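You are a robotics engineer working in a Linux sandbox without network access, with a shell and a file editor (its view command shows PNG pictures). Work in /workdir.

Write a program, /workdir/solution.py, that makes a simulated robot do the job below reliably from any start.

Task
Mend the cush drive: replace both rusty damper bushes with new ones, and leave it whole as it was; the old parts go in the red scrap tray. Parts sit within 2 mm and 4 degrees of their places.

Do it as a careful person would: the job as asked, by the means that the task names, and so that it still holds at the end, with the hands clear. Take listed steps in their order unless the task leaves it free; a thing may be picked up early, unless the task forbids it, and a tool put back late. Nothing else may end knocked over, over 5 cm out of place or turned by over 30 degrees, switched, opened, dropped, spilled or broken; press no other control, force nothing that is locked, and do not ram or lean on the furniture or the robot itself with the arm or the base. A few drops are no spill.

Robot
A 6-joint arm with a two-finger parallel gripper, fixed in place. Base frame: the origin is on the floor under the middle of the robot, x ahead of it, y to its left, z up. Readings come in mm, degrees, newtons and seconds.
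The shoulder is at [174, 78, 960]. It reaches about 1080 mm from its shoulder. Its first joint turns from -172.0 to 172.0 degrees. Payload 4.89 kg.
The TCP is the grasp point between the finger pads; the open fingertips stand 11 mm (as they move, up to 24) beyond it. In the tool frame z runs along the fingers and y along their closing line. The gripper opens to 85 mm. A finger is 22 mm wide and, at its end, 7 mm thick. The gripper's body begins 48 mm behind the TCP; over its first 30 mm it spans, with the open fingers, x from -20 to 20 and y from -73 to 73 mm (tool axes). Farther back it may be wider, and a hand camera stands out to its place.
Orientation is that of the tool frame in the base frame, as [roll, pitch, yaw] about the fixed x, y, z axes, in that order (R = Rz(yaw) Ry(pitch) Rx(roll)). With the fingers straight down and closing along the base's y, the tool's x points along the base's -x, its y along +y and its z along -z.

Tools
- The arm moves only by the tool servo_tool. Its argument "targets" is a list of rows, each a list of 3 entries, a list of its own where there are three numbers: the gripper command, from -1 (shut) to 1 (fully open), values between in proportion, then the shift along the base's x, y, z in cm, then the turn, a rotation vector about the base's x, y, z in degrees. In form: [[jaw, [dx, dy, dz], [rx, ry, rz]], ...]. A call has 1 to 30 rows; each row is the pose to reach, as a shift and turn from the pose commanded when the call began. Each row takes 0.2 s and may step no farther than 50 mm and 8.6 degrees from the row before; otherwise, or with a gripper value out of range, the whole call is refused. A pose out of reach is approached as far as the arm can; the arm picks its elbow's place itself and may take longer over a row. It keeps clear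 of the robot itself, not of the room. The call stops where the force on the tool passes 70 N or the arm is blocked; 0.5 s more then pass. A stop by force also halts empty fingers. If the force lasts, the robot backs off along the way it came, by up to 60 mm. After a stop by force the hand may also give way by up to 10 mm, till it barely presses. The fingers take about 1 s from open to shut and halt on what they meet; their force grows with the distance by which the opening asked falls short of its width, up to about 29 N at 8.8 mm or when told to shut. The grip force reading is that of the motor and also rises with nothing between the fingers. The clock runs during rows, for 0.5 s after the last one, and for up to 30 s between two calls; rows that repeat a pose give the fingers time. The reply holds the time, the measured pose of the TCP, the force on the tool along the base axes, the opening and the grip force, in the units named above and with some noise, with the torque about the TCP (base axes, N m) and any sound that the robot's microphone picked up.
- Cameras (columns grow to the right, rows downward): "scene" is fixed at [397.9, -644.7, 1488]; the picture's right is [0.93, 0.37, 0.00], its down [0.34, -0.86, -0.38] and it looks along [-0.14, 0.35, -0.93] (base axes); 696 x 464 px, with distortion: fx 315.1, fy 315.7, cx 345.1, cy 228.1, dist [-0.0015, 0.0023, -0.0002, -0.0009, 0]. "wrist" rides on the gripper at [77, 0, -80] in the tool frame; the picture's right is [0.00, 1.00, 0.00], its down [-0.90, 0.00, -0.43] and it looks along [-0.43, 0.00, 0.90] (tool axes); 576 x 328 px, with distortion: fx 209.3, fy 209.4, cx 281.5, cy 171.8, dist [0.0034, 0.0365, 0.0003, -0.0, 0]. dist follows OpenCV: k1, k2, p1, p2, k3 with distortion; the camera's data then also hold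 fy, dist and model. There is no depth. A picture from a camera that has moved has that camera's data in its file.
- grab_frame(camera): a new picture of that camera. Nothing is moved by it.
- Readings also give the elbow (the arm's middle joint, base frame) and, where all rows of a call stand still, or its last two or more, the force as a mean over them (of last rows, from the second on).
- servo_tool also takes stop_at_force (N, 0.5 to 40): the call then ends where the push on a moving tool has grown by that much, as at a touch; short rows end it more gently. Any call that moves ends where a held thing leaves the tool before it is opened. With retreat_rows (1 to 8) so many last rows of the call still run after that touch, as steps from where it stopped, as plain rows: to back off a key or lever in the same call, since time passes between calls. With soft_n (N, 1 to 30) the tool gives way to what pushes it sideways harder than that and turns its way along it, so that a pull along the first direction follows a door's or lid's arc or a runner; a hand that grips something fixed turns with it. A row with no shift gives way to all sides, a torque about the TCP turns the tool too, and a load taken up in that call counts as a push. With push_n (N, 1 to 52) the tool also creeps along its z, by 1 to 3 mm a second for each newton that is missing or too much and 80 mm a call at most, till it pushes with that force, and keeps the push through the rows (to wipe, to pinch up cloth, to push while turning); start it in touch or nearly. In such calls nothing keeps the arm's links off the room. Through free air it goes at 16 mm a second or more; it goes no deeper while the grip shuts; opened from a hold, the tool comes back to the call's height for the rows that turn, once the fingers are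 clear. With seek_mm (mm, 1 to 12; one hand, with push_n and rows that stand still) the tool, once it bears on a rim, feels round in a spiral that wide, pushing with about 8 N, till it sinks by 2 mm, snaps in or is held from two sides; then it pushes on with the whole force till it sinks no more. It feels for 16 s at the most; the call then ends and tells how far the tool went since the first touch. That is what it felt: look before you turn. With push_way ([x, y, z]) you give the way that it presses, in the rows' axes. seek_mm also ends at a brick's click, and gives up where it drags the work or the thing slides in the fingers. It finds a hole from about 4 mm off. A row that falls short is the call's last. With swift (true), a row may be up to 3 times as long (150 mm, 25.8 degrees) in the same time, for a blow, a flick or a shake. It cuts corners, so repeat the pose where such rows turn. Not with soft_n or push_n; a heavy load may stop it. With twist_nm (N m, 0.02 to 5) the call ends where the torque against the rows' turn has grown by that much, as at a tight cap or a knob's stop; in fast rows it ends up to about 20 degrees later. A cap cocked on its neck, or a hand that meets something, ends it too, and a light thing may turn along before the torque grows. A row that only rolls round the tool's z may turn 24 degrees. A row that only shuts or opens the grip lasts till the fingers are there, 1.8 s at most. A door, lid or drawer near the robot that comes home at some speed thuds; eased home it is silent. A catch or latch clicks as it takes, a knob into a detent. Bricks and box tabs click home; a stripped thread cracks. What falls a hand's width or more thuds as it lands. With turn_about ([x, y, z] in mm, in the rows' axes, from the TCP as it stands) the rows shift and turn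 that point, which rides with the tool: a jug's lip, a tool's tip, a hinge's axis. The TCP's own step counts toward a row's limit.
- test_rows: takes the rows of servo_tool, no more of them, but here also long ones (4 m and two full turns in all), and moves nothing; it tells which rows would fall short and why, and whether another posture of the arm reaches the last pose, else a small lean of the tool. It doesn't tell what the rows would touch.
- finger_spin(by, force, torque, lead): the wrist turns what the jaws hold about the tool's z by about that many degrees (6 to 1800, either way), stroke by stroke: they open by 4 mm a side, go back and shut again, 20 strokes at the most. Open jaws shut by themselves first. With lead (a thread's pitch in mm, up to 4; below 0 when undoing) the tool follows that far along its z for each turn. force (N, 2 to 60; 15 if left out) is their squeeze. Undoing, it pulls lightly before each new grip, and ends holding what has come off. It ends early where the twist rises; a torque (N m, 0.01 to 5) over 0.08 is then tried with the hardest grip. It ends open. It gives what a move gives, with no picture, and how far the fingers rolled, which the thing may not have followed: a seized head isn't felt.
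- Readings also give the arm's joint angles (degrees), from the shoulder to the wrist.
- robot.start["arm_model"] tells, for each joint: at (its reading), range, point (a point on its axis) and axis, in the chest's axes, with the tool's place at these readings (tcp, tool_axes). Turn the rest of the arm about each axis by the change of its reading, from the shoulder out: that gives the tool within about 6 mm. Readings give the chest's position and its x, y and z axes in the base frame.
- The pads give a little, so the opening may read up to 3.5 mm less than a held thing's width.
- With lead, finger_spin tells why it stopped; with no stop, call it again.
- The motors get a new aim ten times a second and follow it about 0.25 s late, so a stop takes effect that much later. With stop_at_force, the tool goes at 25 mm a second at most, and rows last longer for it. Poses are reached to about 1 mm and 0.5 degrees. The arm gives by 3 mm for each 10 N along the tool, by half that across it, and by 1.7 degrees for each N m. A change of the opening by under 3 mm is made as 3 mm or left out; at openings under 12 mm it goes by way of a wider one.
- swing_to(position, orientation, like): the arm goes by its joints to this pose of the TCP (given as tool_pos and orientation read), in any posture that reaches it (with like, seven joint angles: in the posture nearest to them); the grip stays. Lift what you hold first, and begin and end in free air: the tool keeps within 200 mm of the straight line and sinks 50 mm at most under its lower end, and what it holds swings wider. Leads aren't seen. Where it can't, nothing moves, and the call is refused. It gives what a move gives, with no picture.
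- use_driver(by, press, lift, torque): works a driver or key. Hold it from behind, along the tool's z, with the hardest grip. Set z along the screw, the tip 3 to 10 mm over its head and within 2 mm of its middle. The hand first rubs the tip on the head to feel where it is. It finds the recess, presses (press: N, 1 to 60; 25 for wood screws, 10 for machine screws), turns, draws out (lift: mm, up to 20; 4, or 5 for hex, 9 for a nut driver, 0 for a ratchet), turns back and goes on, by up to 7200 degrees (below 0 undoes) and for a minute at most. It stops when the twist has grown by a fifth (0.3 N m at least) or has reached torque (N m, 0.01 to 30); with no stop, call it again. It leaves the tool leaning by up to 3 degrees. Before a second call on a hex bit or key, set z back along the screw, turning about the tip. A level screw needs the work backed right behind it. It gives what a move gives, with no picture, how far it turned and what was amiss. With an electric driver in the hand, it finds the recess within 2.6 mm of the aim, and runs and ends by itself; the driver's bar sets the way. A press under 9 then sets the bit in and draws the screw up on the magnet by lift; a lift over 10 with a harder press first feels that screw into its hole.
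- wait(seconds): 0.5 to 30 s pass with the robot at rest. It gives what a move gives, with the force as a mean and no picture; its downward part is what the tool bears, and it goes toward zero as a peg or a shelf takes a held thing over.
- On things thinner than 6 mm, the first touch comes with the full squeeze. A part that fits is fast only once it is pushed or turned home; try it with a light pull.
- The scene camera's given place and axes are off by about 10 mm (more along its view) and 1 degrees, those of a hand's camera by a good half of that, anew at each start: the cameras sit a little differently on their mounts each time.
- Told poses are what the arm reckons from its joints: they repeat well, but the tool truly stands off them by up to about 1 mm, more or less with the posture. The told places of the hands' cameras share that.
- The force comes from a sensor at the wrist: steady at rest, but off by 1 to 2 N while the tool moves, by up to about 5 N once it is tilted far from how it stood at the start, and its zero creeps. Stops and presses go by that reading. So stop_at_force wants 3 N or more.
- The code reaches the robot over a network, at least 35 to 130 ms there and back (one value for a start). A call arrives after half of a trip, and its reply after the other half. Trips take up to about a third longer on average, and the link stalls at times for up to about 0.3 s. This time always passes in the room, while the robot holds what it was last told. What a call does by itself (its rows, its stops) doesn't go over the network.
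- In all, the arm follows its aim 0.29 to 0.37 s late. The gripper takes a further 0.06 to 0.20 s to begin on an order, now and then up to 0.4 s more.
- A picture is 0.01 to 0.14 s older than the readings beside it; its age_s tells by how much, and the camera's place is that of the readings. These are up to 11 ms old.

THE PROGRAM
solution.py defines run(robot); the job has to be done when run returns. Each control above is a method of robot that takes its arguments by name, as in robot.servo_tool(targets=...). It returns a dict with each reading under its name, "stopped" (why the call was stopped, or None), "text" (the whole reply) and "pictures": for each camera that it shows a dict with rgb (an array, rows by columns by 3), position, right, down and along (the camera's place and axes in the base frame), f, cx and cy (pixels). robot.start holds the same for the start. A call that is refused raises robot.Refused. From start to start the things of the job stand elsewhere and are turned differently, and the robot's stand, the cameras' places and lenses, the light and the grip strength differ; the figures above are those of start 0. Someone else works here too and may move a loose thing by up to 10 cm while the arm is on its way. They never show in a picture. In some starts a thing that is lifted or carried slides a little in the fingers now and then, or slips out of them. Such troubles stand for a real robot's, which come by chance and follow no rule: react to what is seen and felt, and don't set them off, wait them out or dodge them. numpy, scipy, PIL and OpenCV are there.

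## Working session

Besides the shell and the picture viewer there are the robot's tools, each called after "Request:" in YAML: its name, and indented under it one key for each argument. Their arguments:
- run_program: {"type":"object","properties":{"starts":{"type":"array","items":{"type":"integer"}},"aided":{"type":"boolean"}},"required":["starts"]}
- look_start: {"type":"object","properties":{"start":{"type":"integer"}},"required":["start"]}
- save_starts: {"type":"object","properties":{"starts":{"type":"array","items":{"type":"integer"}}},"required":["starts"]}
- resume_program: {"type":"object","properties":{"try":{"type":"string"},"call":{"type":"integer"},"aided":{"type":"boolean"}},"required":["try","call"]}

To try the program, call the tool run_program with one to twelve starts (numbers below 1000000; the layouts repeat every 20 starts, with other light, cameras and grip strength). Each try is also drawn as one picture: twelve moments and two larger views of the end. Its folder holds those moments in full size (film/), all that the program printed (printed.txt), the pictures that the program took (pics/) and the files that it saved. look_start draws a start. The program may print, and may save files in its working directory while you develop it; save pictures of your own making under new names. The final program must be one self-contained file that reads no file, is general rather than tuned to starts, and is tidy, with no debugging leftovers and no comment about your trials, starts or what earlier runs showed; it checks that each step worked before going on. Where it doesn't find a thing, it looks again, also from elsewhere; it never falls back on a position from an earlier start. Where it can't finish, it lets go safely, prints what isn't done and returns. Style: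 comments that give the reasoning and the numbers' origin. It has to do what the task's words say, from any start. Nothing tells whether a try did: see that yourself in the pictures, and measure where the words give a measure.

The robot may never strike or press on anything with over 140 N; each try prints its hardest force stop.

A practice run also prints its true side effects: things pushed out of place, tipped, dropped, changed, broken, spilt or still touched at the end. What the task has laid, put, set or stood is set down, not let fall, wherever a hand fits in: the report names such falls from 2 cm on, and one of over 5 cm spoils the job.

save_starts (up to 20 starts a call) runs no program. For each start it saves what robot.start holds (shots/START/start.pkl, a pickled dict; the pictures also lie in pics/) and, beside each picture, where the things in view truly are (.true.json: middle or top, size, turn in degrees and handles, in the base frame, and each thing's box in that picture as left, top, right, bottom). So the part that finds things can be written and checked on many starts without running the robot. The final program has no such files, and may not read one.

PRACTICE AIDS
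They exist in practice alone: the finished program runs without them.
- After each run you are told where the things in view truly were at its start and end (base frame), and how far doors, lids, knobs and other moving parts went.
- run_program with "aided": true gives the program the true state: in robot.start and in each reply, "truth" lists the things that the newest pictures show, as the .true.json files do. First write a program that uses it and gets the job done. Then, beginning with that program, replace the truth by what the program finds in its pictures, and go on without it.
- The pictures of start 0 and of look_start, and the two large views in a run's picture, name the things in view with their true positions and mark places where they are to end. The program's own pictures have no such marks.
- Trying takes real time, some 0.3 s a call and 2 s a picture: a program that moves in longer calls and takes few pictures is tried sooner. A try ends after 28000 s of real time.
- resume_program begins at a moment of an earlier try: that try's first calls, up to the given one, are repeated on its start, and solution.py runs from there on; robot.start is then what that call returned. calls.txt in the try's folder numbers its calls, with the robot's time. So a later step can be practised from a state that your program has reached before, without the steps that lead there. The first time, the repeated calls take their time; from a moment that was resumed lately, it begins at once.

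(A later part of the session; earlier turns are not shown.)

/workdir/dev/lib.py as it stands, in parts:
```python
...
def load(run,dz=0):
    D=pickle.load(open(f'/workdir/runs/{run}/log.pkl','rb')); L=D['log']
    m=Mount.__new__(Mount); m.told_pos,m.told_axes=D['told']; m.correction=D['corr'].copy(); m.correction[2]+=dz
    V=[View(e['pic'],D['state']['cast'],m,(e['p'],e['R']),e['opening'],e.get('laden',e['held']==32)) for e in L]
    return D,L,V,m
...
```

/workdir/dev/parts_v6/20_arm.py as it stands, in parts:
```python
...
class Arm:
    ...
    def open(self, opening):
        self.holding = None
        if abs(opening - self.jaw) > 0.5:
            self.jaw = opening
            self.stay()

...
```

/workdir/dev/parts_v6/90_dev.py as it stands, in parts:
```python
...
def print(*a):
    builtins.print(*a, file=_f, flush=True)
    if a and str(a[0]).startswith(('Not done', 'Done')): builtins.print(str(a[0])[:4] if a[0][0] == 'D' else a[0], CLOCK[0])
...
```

```bash
cd /workdir/runs/046_start147/pics && python3 - <<'E'
import json,glob,cv2,numpy as np
fs=sorted(glob.glob('*_wrist.json'),key=lambda f:int(f.split('_')[0]))
for i,f in enumerate(fs[24:33]):
    d=json.load(open(f)); print(f,np.round(d['position']),np.round(d['right'],2))
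ims=[cv2.imread(f.replace('.json','.png')) for f in fs[27:33]]
cv2.imwrite('/tmp/a.png',np.vstack([np.hstack(ims[0:2]),np.hstack(ims[2:4]),np.hstack(ims[4:6])]))
E
```

```text
085_wrist.json [ 711.  299. 1016.] [-0.41  0.91 -0.  ]
109_wrist.json [ 709.  -56. 1016.] [0.08 1.   0.  ]
112_wrist.json [ 575.  140. 1016.] [-0.27  0.96 -0.01]
116_wrist.json [572. 159. 912.] [-0.01  1.   -0.  ]
120_wrist.json [572. 159. 855.] [-0.01  1.   -0.  ]
123_wrist.json [571. 159. 855.] [-0.01  1.    0.  ]
134_wrist.json [ 619.  182. 1015.] [-0.31  0.95 -0.  ]
137_wrist.json [ 682.  363. 1016.] [0.71 0.7  0.  ]
139_wrist.json [ 666.  277. 1016.] [-0.41  0.91  0.  ]
```

View /tmp/a.png

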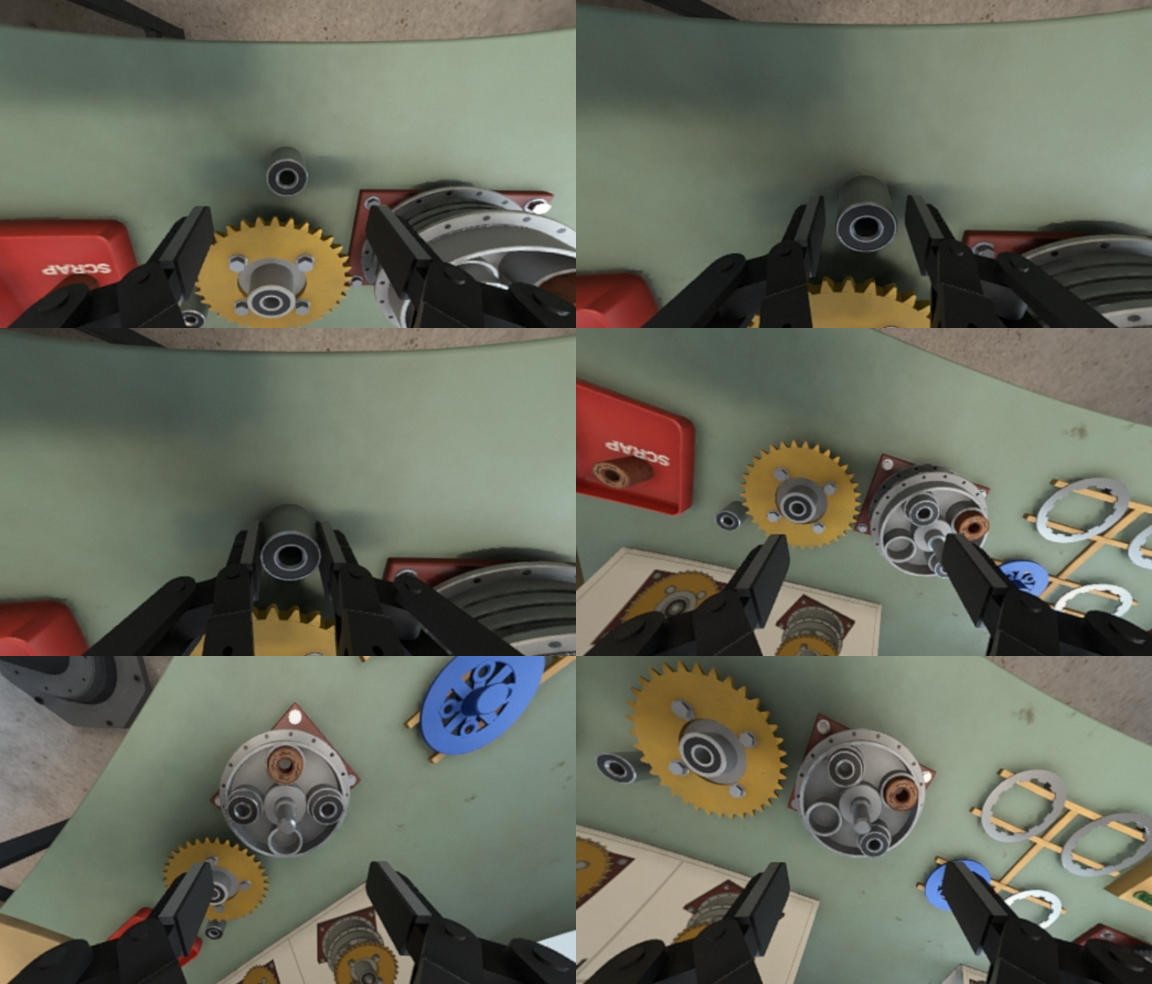

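Request:
run_program:
  starts: [155,156,157,158,159,160,161,162,163,164,165,166]

```text
start 155: the program ran to its end; ended at 420 s after 216 calls; force stops 0; side effects: none; picture: runs/047_start155/film.png
truly, at the start (base frame, mm): damper bush middle [639.0, -77.0, 755.0], turned 114.0 degrees; damper bush middle [645.0, 47.0, 755.0], turned -138.0 degrees; sprocket carrier middle [535.0, 210.0, 829.0], turned -90.0 degrees; cush scrap top [498.0, -4.0, 744.0], turned 121.0 degrees; steel plate middle [468.0, 418.0, 750.0], turned -69.0 degrees; pressure plate middle [612.0, 418.0, 760.0], turned -80.0 degrees; plate rest middle [540.0, 488.0, 744.0], turned -90.0 degrees; steel plate middle [468.0, 558.0, 750.0], turned -83.0 degrees; steel plate middle [612.0, 558.0, 750.0], turned -55.0 degrees; red scrap tray middle [498.0, -4.0, 753.0], turned 121.0 degrees
truly, at the end (base frame, mm): damper bush middle [505.0, 240.0, 807.0], turned 172.0 degrees; sprocket carrier middle [535.0, 210.0, 829.0], turned -90.0 degrees; rusty damper bush middle [520.0, -6.0, 759.0], turned -46.0 degrees; rusty damper bush middle [472.0, -6.0, 759.0], turned -45.0 degrees; cush scrap top [498.0, -4.0, 744.0], turned 121.0 degrees; steel plate middle [468.0, 418.0, 750.0], turned -69.0 degrees; pressure plate middle [612.0, 418.0, 760.0], turned -80.0 degrees; red scrap tray middle [498.0, -4.0, 753.0], turned 121.0 degrees; plate rest middle [540.0, 488.0, 744.0], turned -90.0 degrees; cush drive leaflet middle [878.0, 46.0, 873.0], turned -97.0 degrees; steel plate middle [468.0, 558.0, 750.0], turned -83.0 degrees; steel plate middle [612.0, 558.0, 750.0], turned -55.0 degrees
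Done: both bushes are changed and the carrier is home.

start 156: the program ran to its end; ended at 413 s after 211 calls; force stops 0; side effects: none; picture: runs/047_start156/film.png
truly, at the start (base frame, mm): damper bush middle [236.0, -777.0, 755.0], turned -12.0 degrees; damper bush middle [242.0, -637.0, 755.0], turned 70.0 degrees; sprocket carrier middle [410.0, -685.0, 829.0], turned -180.0 degrees; cush scrap top [55.0, -665.0, 744.0], turned -180.0 degrees; steel plate middle [618.0, -618.0, 750.0], turned -159.0 degrees
truly, at the end (base frame, mm): sprocket carrier middle [410.0, -685.0, 829.0], turned -180.0 degrees; rusty damper bush middle [55.0, -641.0, 759.0], turned -140.0 degrees; rusty damper bush middle [52.0, -688.0, 759.0], turned -136.0 degrees; cush scrap top [55.0, -665.0, 744.0], turned -180.0 degrees; steel plate middle [618.0, -618.0, 750.0], turned -159.0 degrees; pressure plate middle [618.0, -762.0, 760.0], turned -170.0 degrees; cush drive leaflet middle [314.0, -955.0, 873.0], turned -176.0 degrees; plate rest middle [688.0, -690.0, 744.0], turned -180.0 degrees; steel plate middle [758.0, -618.0, 750.0], turned -173.0 degrees; steel plate middle [758.0, -762.0, 750.0], turned -145.0 degrees; red scrap tray middle [55.0, -665.0, 753.0], turned -180.0 degrees
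Done: both bushes are changed and the carrier is home.

start 157: the program ran to its end; ended at 416 s after 227 calls; force stops 0; side effects: none; picture: runs/047_start157/film.png
truly, at the start (base frame, mm): damper bush middle [457.0, -322.0, 755.0], turned 63.0 degrees; damper bush middle [534.0, -330.0, 755.0], turned 129.0 degrees; sprocket carrier middle [668.0, -159.0, 829.0], turned -135.0 degrees; rusty damper bush middle [668.0, -117.0, 807.0], turned -135.0 degrees; cush scrap top [430.0, -445.0, 744.0], turned 48.0 degrees; steel plate middle [768.0, 35.0, 750.0], turned -114.0 degrees
truly, at the end (base frame, mm): sprocket carrier middle [668.0, -159.0, 829.0], turned -135.0 degrees; rusty damper bush middle [412.0, -426.0, 759.0], turned -93.0 degrees; rusty damper bush middle [447.0, -465.0, 759.0], turned -95.0 degrees; cush scrap top [430.0, -445.0, 744.0], turned 48.0 degrees; steel plate middle [768.0, 35.0, 750.0], turned -114.0 degrees; pressure plate middle [870.0, -66.0, 760.0], turned -125.0 degrees; plate rest middle [868.0, 34.0, 744.0], turned -135.0 degrees; cush drive leaflet middle [796.0, -466.0, 873.0], turned -148.0 degrees; steel plate middle [867.0, 134.0, 750.0], turned -128.0 degrees; steel plate middle [969.0, 33.0, 750.0], turned -100.0 degrees; red scrap tray middle [430.0, -445.0, 753.0], turned 48.0 degrees
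Done: both bushes are changed and the carrier is home.

start 158: the program ran to its end; ended at 429 s after 216 calls; force stops 0; side effects: none; picture: runs/047_start158/film.png
truly, at the start (base frame, mm): damper bush middle [617.0, 39.0, 755.0], turned -104.0 degrees; damper bush middle [637.0, 164.0, 755.0], turned -174.0 degrees; sprocket carrier middle [535.0, 310.0, 829.0], turned -90.0 degrees; cush scrap top [490.0, 123.0, 744.0], turned 54.0 degrees; red scrap tray middle [490.0, 123.0, 753.0], turned 54.0 degrees
truly, at the end (base frame, mm): sprocket carrier middle [535.0, 310.0, 829.0], turned -90.0 degrees; rusty damper bush middle [513.0, 130.0, 759.0], turned -29.0 degrees; rusty damper bush middle [467.0, 118.0, 759.0], turned -30.0 degrees; cush scrap top [490.0, 123.0, 744.0], turned 54.0 degrees; red scrap tray middle [490.0, 123.0, 753.0], turned 54.0 degrees; steel plate middle [468.0, 518.0, 750.0], turned -69.0 degrees; pressure plate middle [612.0, 518.0, 760.0], turned -80.0 degrees; plate rest middle [540.0, 588.0, 744.0], turned -90.0 degrees; cush drive leaflet middle [878.0, 154.0, 873.0], turned -77.0 degrees; steel plate middle [468.0, 658.0, 750.0], turned -83.0 degrees; steel plate middle [612.0, 658.0, 750.0], turned -55.0 degrees
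Done: both bushes are changed and the carrier is home.

start 159: the program ran to its end; ended at 399 s after 215 calls; force stops 0; side effects: none; picture: runs/047_start159/film.png
truly, at the start (base frame, mm): damper bush middle [695.0, -7.0, 755.0], turned 150.0 degrees; damper bush middle [697.0, 86.0, 755.0], turned 42.0 degrees; damper bush middle [555.0, 280.0, 807.0], turned -90.0 degrees; sprocket carrier middle [585.0, 310.0, 829.0], turned -90.0 degrees; cush scrap top [553.0, 135.0, 744.0], turned -51.0 degrees
truly, at the end (base frame, mm): sprocket carrier middle [585.0, 310.0, 829.0], turned -90.0 degrees; rusty damper bush middle [530.0, 122.0, 759.0], turned -21.0 degrees; rusty damper bush middle [575.0, 143.0, 759.0], turned -29.0 degrees; cush scrap top [553.0, 135.0, 744.0], turned -51.0 degrees; red scrap tray middle [553.0, 135.0, 753.0], turned -51.0 degrees; steel plate middle [518.0, 518.0, 750.0], turned -69.0 degrees; pressure plate middle [662.0, 518.0, 760.0], turned -80.0 degrees; plate rest middle [590.0, 588.0, 744.0], turned -90.0 degrees; cush drive leaflet middle [900.0, 209.0, 873.0], turned -96.0 degrees; steel plate middle [518.0, 658.0, 750.0], turned -83.0 degrees; steel plate middle [662.0, 658.0, 750.0], turned -55.0 degrees
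Done: both bushes are changed and the carrier is home.

start 160: the program ran to its end; ended at 654 s after 338 calls; force stops 0; side effects: none; picture: runs/047_start160/film.png
truly, at the start (base frame, mm): damper bush middle [167.0, -772.0, 755.0], turned 7.0 degrees; damper bush middle [90.0, -671.0, 755.0], turned -130.0 degrees; sprocket carrier middle [310.0, -685.0, 829.0], turned 180.0 degrees; cush scrap top [-20.0, -795.0, 744.0], turned -19.0 degrees
truly, at the end (base frame, mm): sprocket carrier middle [310.0, -685.0, 829.0], turned -180.0 degrees; rusty damper bush middle [-17.0, -773.0, 759.0], turned -140.0 degrees; rusty damper bush middle [-22.0, -820.0, 759.0], turned -141.0 degrees; cush scrap top [-20.0, -795.0, 744.0], turned -19.0 degrees; steel plate middle [518.0, -618.0, 750.0], turned -159.0 degrees; pressure plate middle [518.0, -762.0, 760.0], turned -170.0 degrees; plate rest middle [588.0, -690.0, 744.0], turned -180.0 degrees; cush drive leaflet middle [156.0, -1021.0, 873.0], turned 175.0 degrees; red scrap tray middle [-20.0, -795.0, 753.0], turned -19.0 degrees; steel plate middle [658.0, -618.0, 750.0], turned -173.0 degrees; steel plate middle [658.0, -762.0, 750.0], turned -145.0 degrees
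Done: both bushes are changed and the carrier is home.

start 161: the program ran to its end; ended at 444 s after 238 calls; force stops 0; side effects: none; picture: runs/047_start161/film.png
truly, at the start (base frame, mm): damper bush middle [684.0, 86.0, 755.0], turned 179.0 degrees; damper bush middle [550.0, -45.0, 755.0], turned -29.0 degrees; sprocket carrier middle [535.0, 310.0, 829.0], turned -90.0 degrees; cush scrap top [539.0, 129.0, 744.0], turned 63.0 degrees; red scrap tray middle [539.0, 129.0, 753.0], turned 63.0 degrees
truly, at the end (base frame, mm): sprocket carrier middle [535.0, 310.0, 829.0], turned -90.0 degrees; rusty damper bush middle [562.0, 136.0, 759.0], turned -30.0 degrees; rusty damper bush middle [515.0, 124.0, 759.0], turned -31.0 degrees; cush scrap top [539.0, 129.0, 744.0], turned 63.0 degrees; red scrap tray middle [539.0, 129.0, 753.0], turned 63.0 degrees; steel plate middle [468.0, 518.0, 750.0], turned -69.0 degrees; pressure plate middle [612.0, 518.0, 760.0], turned -80.0 degrees; cush drive leaflet middle [844.0, 205.0, 873.0], turned -87.0 degrees; plate rest middle [540.0, 588.0, 744.0], turned -90.0 degrees; steel plate middle [468.0, 658.0, 750.0], turned -83.0 degrees; steel plate middle [612.0, 658.0, 750.0], turned -55.0 degrees
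Done: both bushes are changed and the carrier is home.

start 162: the program ran to its end; ended at 410 s after 218 calls; force stops 0; side effects: none; picture: runs/047_start162/film.png
truly, at the start (base frame, mm): damper bush middle [664.0, 405.0, 755.0], turned 117.0 degrees; damper bush middle [425.0, 568.0, 755.0], turned 94.0 degrees; sprocket carrier middle [301.0, 527.0, 829.0], turned -45.0 degrees; cush scrap top [491.0, 354.0, 744.0], turned 168.0 degrees; red scrap tray middle [491.0, 354.0, 753.0], turned 168.0 degrees
truly, at the end (base frame, mm): sprocket carrier middle [301.0, 527.0, 829.0], turned -45.0 degrees; rusty damper bush middle [512.0, 365.0, 759.0], turned -6.0 degrees; rusty damper bush middle [474.0, 335.0, 759.0], turned -7.0 degrees; cush scrap top [491.0, 354.0, 744.0], turned 168.0 degrees; steel plate middle [106.0, 626.0, 750.0], turned -24.0 degrees; pressure plate middle [208.0, 728.0, 760.0], turned -35.0 degrees; red scrap tray middle [491.0, 354.0, 753.0], turned 168.0 degrees; plate rest middle [107.0, 727.0, 744.0], turned -45.0 degrees; cush drive leaflet middle [641.0, 671.0, 873.0], turned -49.0 degrees; steel plate middle [7.0, 725.0, 750.0], turned -38.0 degrees; steel plate middle [109.0, 827.0, 750.0], turned -10.0 degrees
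Done: both bushes are changed and the carrier is home.

start 163: the program ran to its end; ended at 426 s after 209 calls; force stops 0; side effects: none; picture: runs/047_start163/film.png
truly, at the start (base frame, mm): damper bush middle [705.0, 85.0, 755.0], turned -52.0 degrees; damper bush middle [545.0, 41.0, 755.0], turned 102.0 degrees; sprocket carrier middle [585.0, 210.0, 829.0], turned -90.0 degrees; cush scrap top [669.0, -156.0, 744.0], turned -112.0 degrees; steel plate middle [518.0, 418.0, 750.0], turned -69.0 degrees; pressure plate middle [662.0, 418.0, 760.0], turned -80.0 degrees
truly, at the end (base frame, mm): sprocket carrier middle [585.0, 210.0, 829.0], turned -90.0 degrees; rusty damper bush middle [693.0, -162.0, 759.0], turned -60.0 degrees; rusty damper bush middle [646.0, -151.0, 759.0], turned -59.0 degrees; cush scrap top [669.0, -156.0, 744.0], turned -112.0 degrees; steel plate middle [518.0, 418.0, 750.0], turned -69.0 degrees; pressure plate middle [662.0, 418.0, 760.0], turned -80.0 degrees; plate rest middle [590.0, 488.0, 744.0], turned -90.0 degrees; cush drive leaflet middle [898.0, 33.0, 873.0], turned -96.0 degrees; steel plate middle [518.0, 558.0, 750.0], turned -83.0 degrees; steel plate middle [662.0, 558.0, 750.0], turned -55.0 degrees; red scrap tray middle [669.0, -156.0, 753.0], turned -112.0 degrees
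Done: both bushes are changed and the carrier is home.

start 164: the program ran to its end; ended at 405 s after 213 calls; force stops 0; side effects: none; picture: runs/047_start164/film.png
truly, at the start (base frame, mm): damper bush middle [822.0, 99.0, 755.0], turned -138.0 degrees; damper bush middle [795.0, -1.0, 755.0], turned 49.0 degrees; sprocket carrier middle [685.0, 210.0, 829.0], turned -90.0 degrees; cush scrap top [651.0, -49.0, 744.0], turned 147.0 degrees; red scrap tray middle [651.0, -49.0, 753.0], turned 147.0 degrees
truly, at the end (base frame, mm): sprocket carrier middle [685.0, 210.0, 829.0], turned -90.0 degrees; rusty damper bush middle [676.0, -50.0, 759.0], turned -49.0 degrees; rusty damper bush middle [628.0, -46.0, 759.0], turned -50.0 degrees; cush scrap top [651.0, -49.0, 744.0], turned 147.0 degrees; steel plate middle [618.0, 418.0, 750.0], turned -69.0 degrees; pressure plate middle [762.0, 418.0, 760.0], turned -80.0 degrees; red scrap tray middle [651.0, -49.0, 753.0], turned 147.0 degrees; cush drive leaflet middle [973.0, 71.0, 873.0], turned -89.0 degrees; plate rest middle [690.0, 488.0, 744.0], turned -90.0 degrees; steel plate middle [618.0, 558.0, 750.0], turned -83.0 degrees; steel plate middle [762.0, 558.0, 750.0], turned -55.0 degrees
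Done: both bushes are changed and the carrier is home.

start 165: the program ran to its end; ended at 414 s after 212 calls; force stops 0; side effects: none; picture: runs/047_start165/film.png
truly, at the start (base frame, mm): damper bush middle [362.0, 664.0, 755.0], turned -18.0 degrees; damper bush middle [440.0, 559.0, 755.0], turned 132.0 degrees; sprocket carrier middle [230.0, 668.0, 829.0], turned -45.0 degrees; cush scrap top [288.0, 498.0, 744.0], turned -84.0 degrees; red scrap tray middle [288.0, 498.0, 753.0], turned -84.0 degrees; cush drive leaflet middle [542.0, 785.0, 873.0], turned -59.0 degrees
truly, at the end (base frame, mm): sprocket carrier middle [230.0, 668.0, 829.0], turned -45.0 degrees; rusty damper bush middle [297.0, 519.0, 759.0], turned 20.0 degrees; rusty damper bush middle [280.0, 475.0, 759.0], turned 23.0 degrees; cush scrap top [288.0, 498.0, 744.0], turned -84.0 degrees; red scrap tray middle [288.0, 498.0, 753.0], turned -84.0 degrees; steel plate middle [35.0, 768.0, 750.0], turned -24.0 degrees; pressure plate middle [137.0, 870.0, 760.0], turned -35.0 degrees; plate rest middle [37.0, 868.0, 744.0], turned -45.0 degrees; cush drive leaflet middle [542.0, 785.0, 873.0], turned -59.0 degrees; steel plate middle [-64.0, 867.0, 750.0], turned -38.0 degrees; steel plate middle [38.0, 969.0, 750.0], turned -10.0 degrees
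Done: both bushes are changed and the carrier is home.

start 166: the program ran to its end; ended at 445 s after 223 calls; force stops 0; side effects: none; picture: runs/047_start166/film.png
truly, at the start (base frame, mm): damper bush middle [283.0, 500.0, 755.0], turned -175.0 degrees; damper bush middle [639.0, 526.0, 755.0], turned 54.0 degrees; sprocket carrier middle [194.0, 633.0, 829.0], turned -45.0 degrees; cush scrap top [471.0, 424.0, 744.0], turned -46.0 degrees; red scrap tray middle [471.0, 424.0, 753.0], turned -46.0 degrees
truly, at the end (base frame, mm): sprocket carrier middle [195.0, 633.0, 829.0], turned -45.0 degrees; rusty damper bush middle [487.0, 440.0, 759.0], turned 1.0 degrees; rusty damper bush middle [454.0, 405.0, 759.0], turned 3.0 degrees; cush scrap top [471.0, 424.0, 744.0], turned -46.0 degrees; steel plate middle [0.0, 733.0, 750.0], turned -24.0 degrees; pressure plate middle [102.0, 834.0, 760.0], turned -35.0 degrees; cush drive leaflet middle [465.0, 796.0, 873.0], turned -34.0 degrees; plate rest middle [1.0, 833.0, 744.0], turned -45.0 degrees; red scrap tray middle [471.0, 424.0, 753.0], turned -46.0 degrees; steel plate middle [-99.0, 832.0, 750.0], turned -38.0 degrees; steel plate middle [3.0, 933.0, 750.0], turned -10.0 degrees
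Done: both bushes are changed and the carrier is home.
```

```bash
cd /workdir && cmp solution.py dev/final_v6.py && python3 - <<'E'
import json,glob,cv2,numpy as np,re
tiles=[]
for r in sorted(glob.glob('runs/04[67]_start*')):
    if r.endswith('147'): continue
    fs=sorted(glob.glob(r+'/pics/*_wrist.png'),key=lambda f:int(f.split('/')[-1].split('_')[0]))
    im=cv2.imread(fs[-11]); t=cv2.resize(im[150:328,190:380] if im.shape[0]==328 else im,(210,196))
    h,w=im.shape[:2]; t=cv2.resize(im[int(h*.45):h,int(w*.5-h*.3):int(w*.5+h*.3)],(210,196))
    cv2.putText(t,r[-3:],(3,16),0,0.55,(0,255,255),2); tiles.append(t)
tiles.append(np.zeros_like(t))
cv2.imwrite('/tmp/a.png',np.vstack([np.hstack(tiles[i:i+6]) for i in range(0,24,6)]))
fs=sorted(glob.glob('runs/047_start160/pics/*_wrist.png'),key=lambda f:int(f.split('/')[-1].split('_')[0])); print(len(fs))
ts=[]
for i in range(24,min(len(fs)-10,72),2):
    t=cv2.resize(cv2.imread(fs[i]),(288,164)); cv2.putText(t,str(i),(3,16),0,0.55,(0,255,255),2); ts.append(t)
while len(ts)%4: ts.append(np.zeros_like(t))
cv2.imwrite('/tmp/b.png',np.vstack([np.hstack(ts[i:i+4]) for i in range(0,len(ts),4)]))
E
```

```text
66
```

View /tmp/a.png

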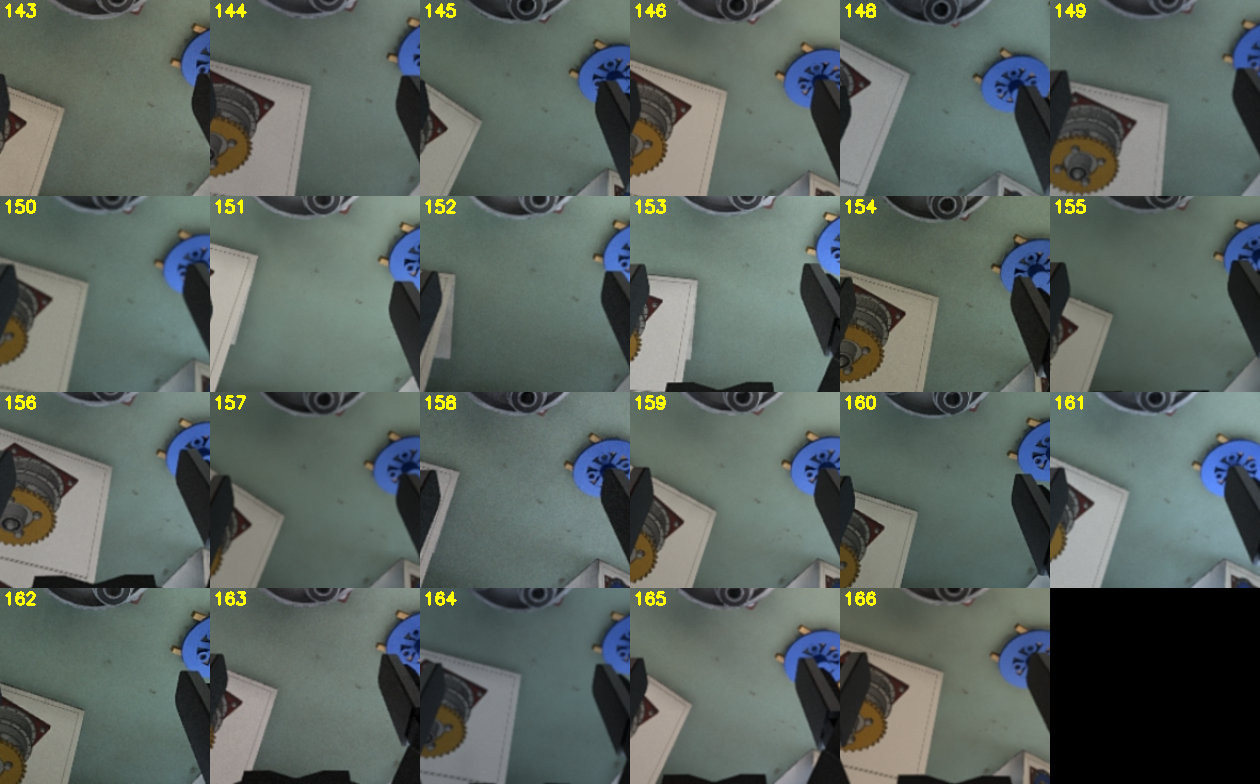

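View /tmp/b.png

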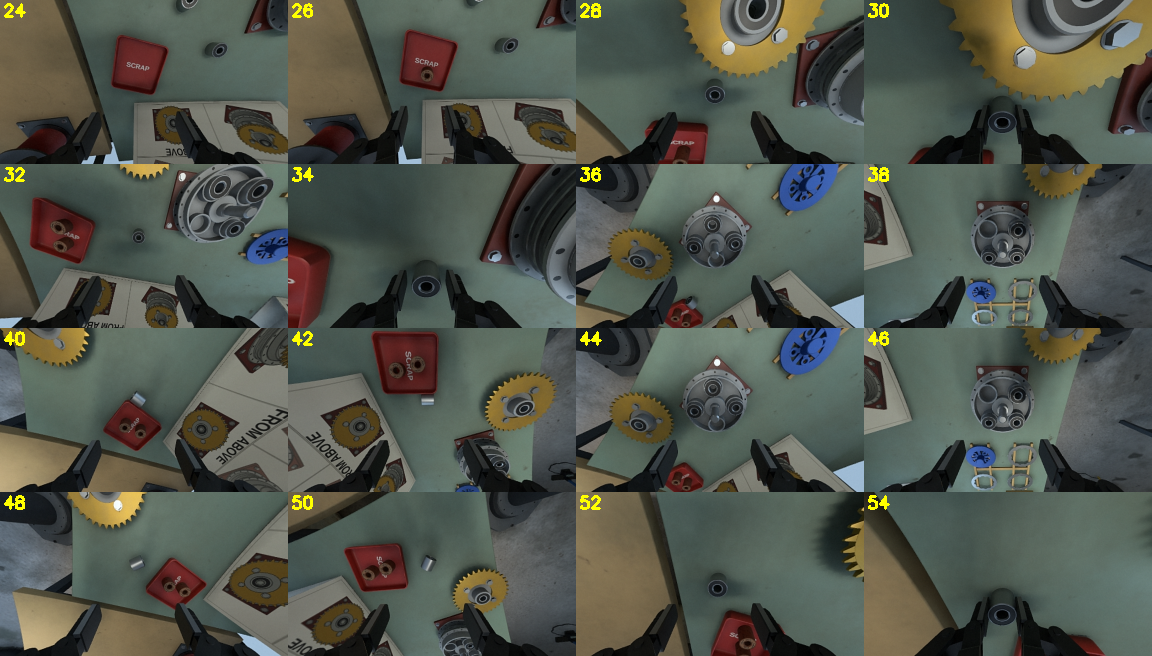

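```bash
cd /workdir && python3 - <<'E'
import json,glob,cv2,numpy as np,re
tiles=[]; n={}
for r in sorted(glob.glob('runs/04[67]_start*')):
    if r.endswith('147'): continue
    fs=sorted(glob.glob(r+'/pics/*_wrist.png'),key=lambda f:int(f.split('/')[-1].split('_')[0])); n[r[-3:]]=len(fs)
    im=cv2.imread(fs[-11]); h,w=im.shape[:2]; t=cv2.resize(im[0:int(h*.56),int(w*.5-h*.3):int(w*.5+h*.3)],(210,196))
    cv2.putText(t,r[-3:],(3,16),0,0.55,(0,255,255),2); tiles.append(t)
tiles.append(np.zeros_like(t))
cv2.imwrite('/tmp/a.png',np.vstack([np.hstack(tiles[i:i+6]) for i in range(0,24,6)])); print(n)
rows=[]
for s in ('046_start148','046_start153','047_start161'):
    fs=sorted(glob.glob(f'runs/{s}/pics/*_wrist.png'),key=lambda f:int(f.split('/')[-1].split('_')[0]))
    ts=[]
    for i in range(len(fs)-28,len(fs)-10):
        t=cv2.resize(cv2.imread(fs[i]),(210,120)); cv2.putText(t,f'{s[-3:]}:{i}',(3,14),0,0.45,(0,255,255),1); ts.append(t)
    rows+=[np.hstack(ts[i:i+6]) for i in range(0,18,6)]
cv2.imwrite('/tmp/b.png',np.vstack(rows))
E
```

```text
{'143': 51, '144': 47, '145': 47, '146': 47, '148': 53, '149': 47, '150': 48, '151': 47, '152': 47, '153': 53, '154': 47, '155': 47, '156': 46, '157': 50, '158': 47, '159': 47, '160': 66, '161': 51, '162': 47, '163': 47, '164': 47, '165': 47, '166': 47}
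```

View /tmp/a.png

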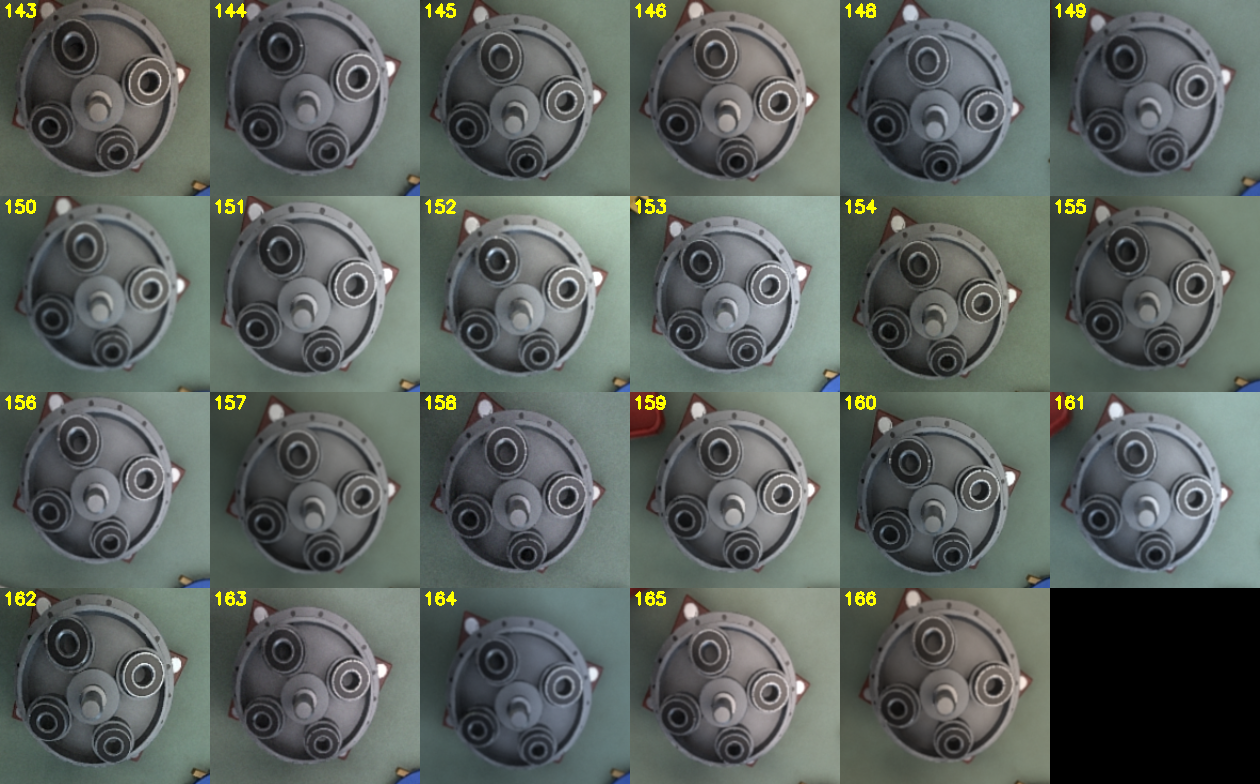

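View /tmp/b.png

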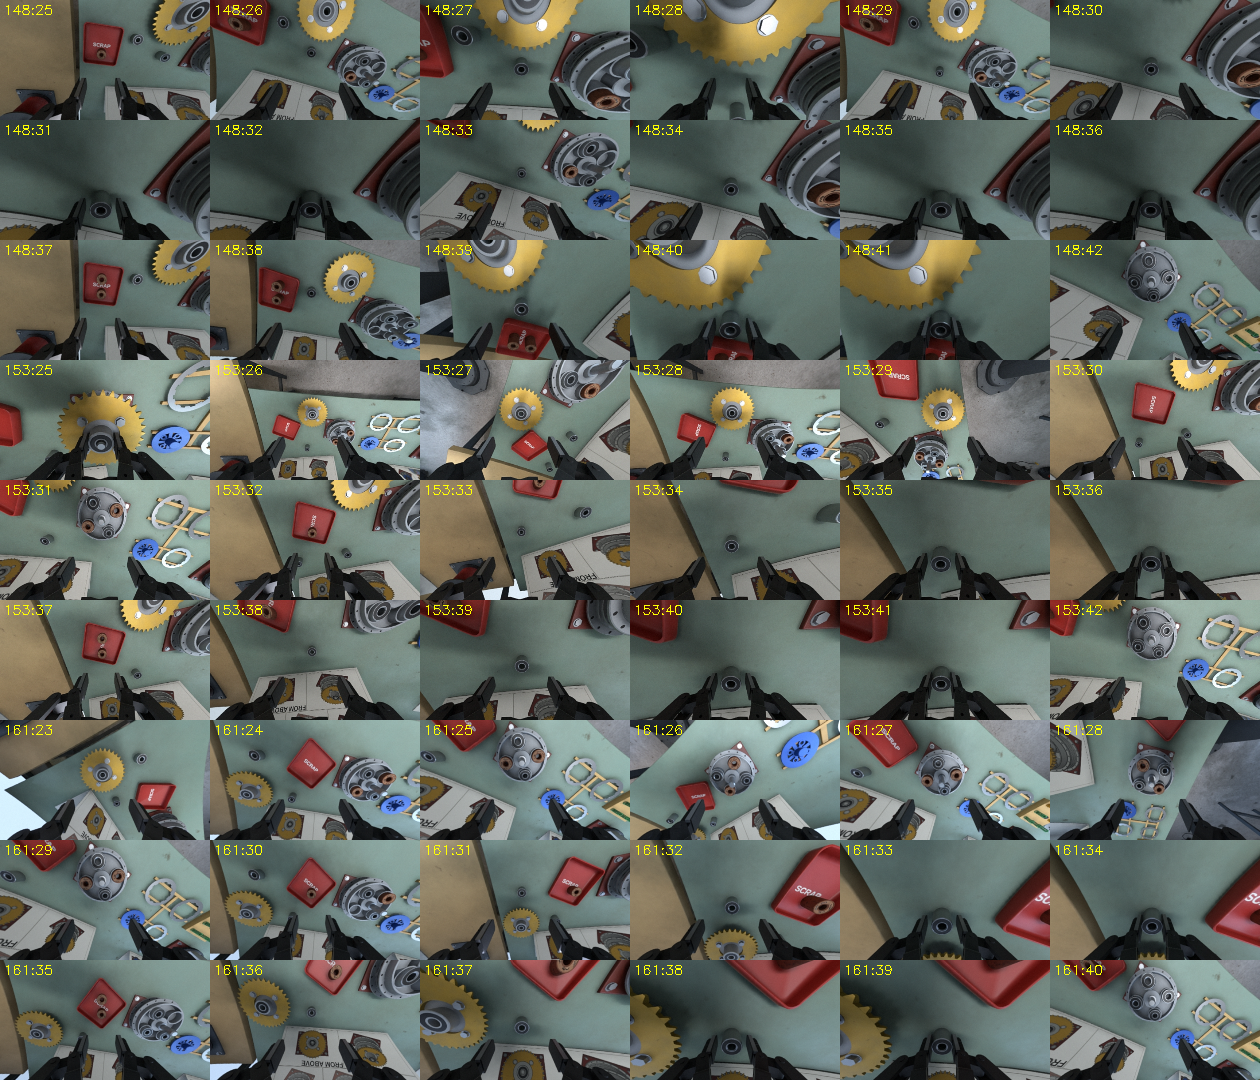

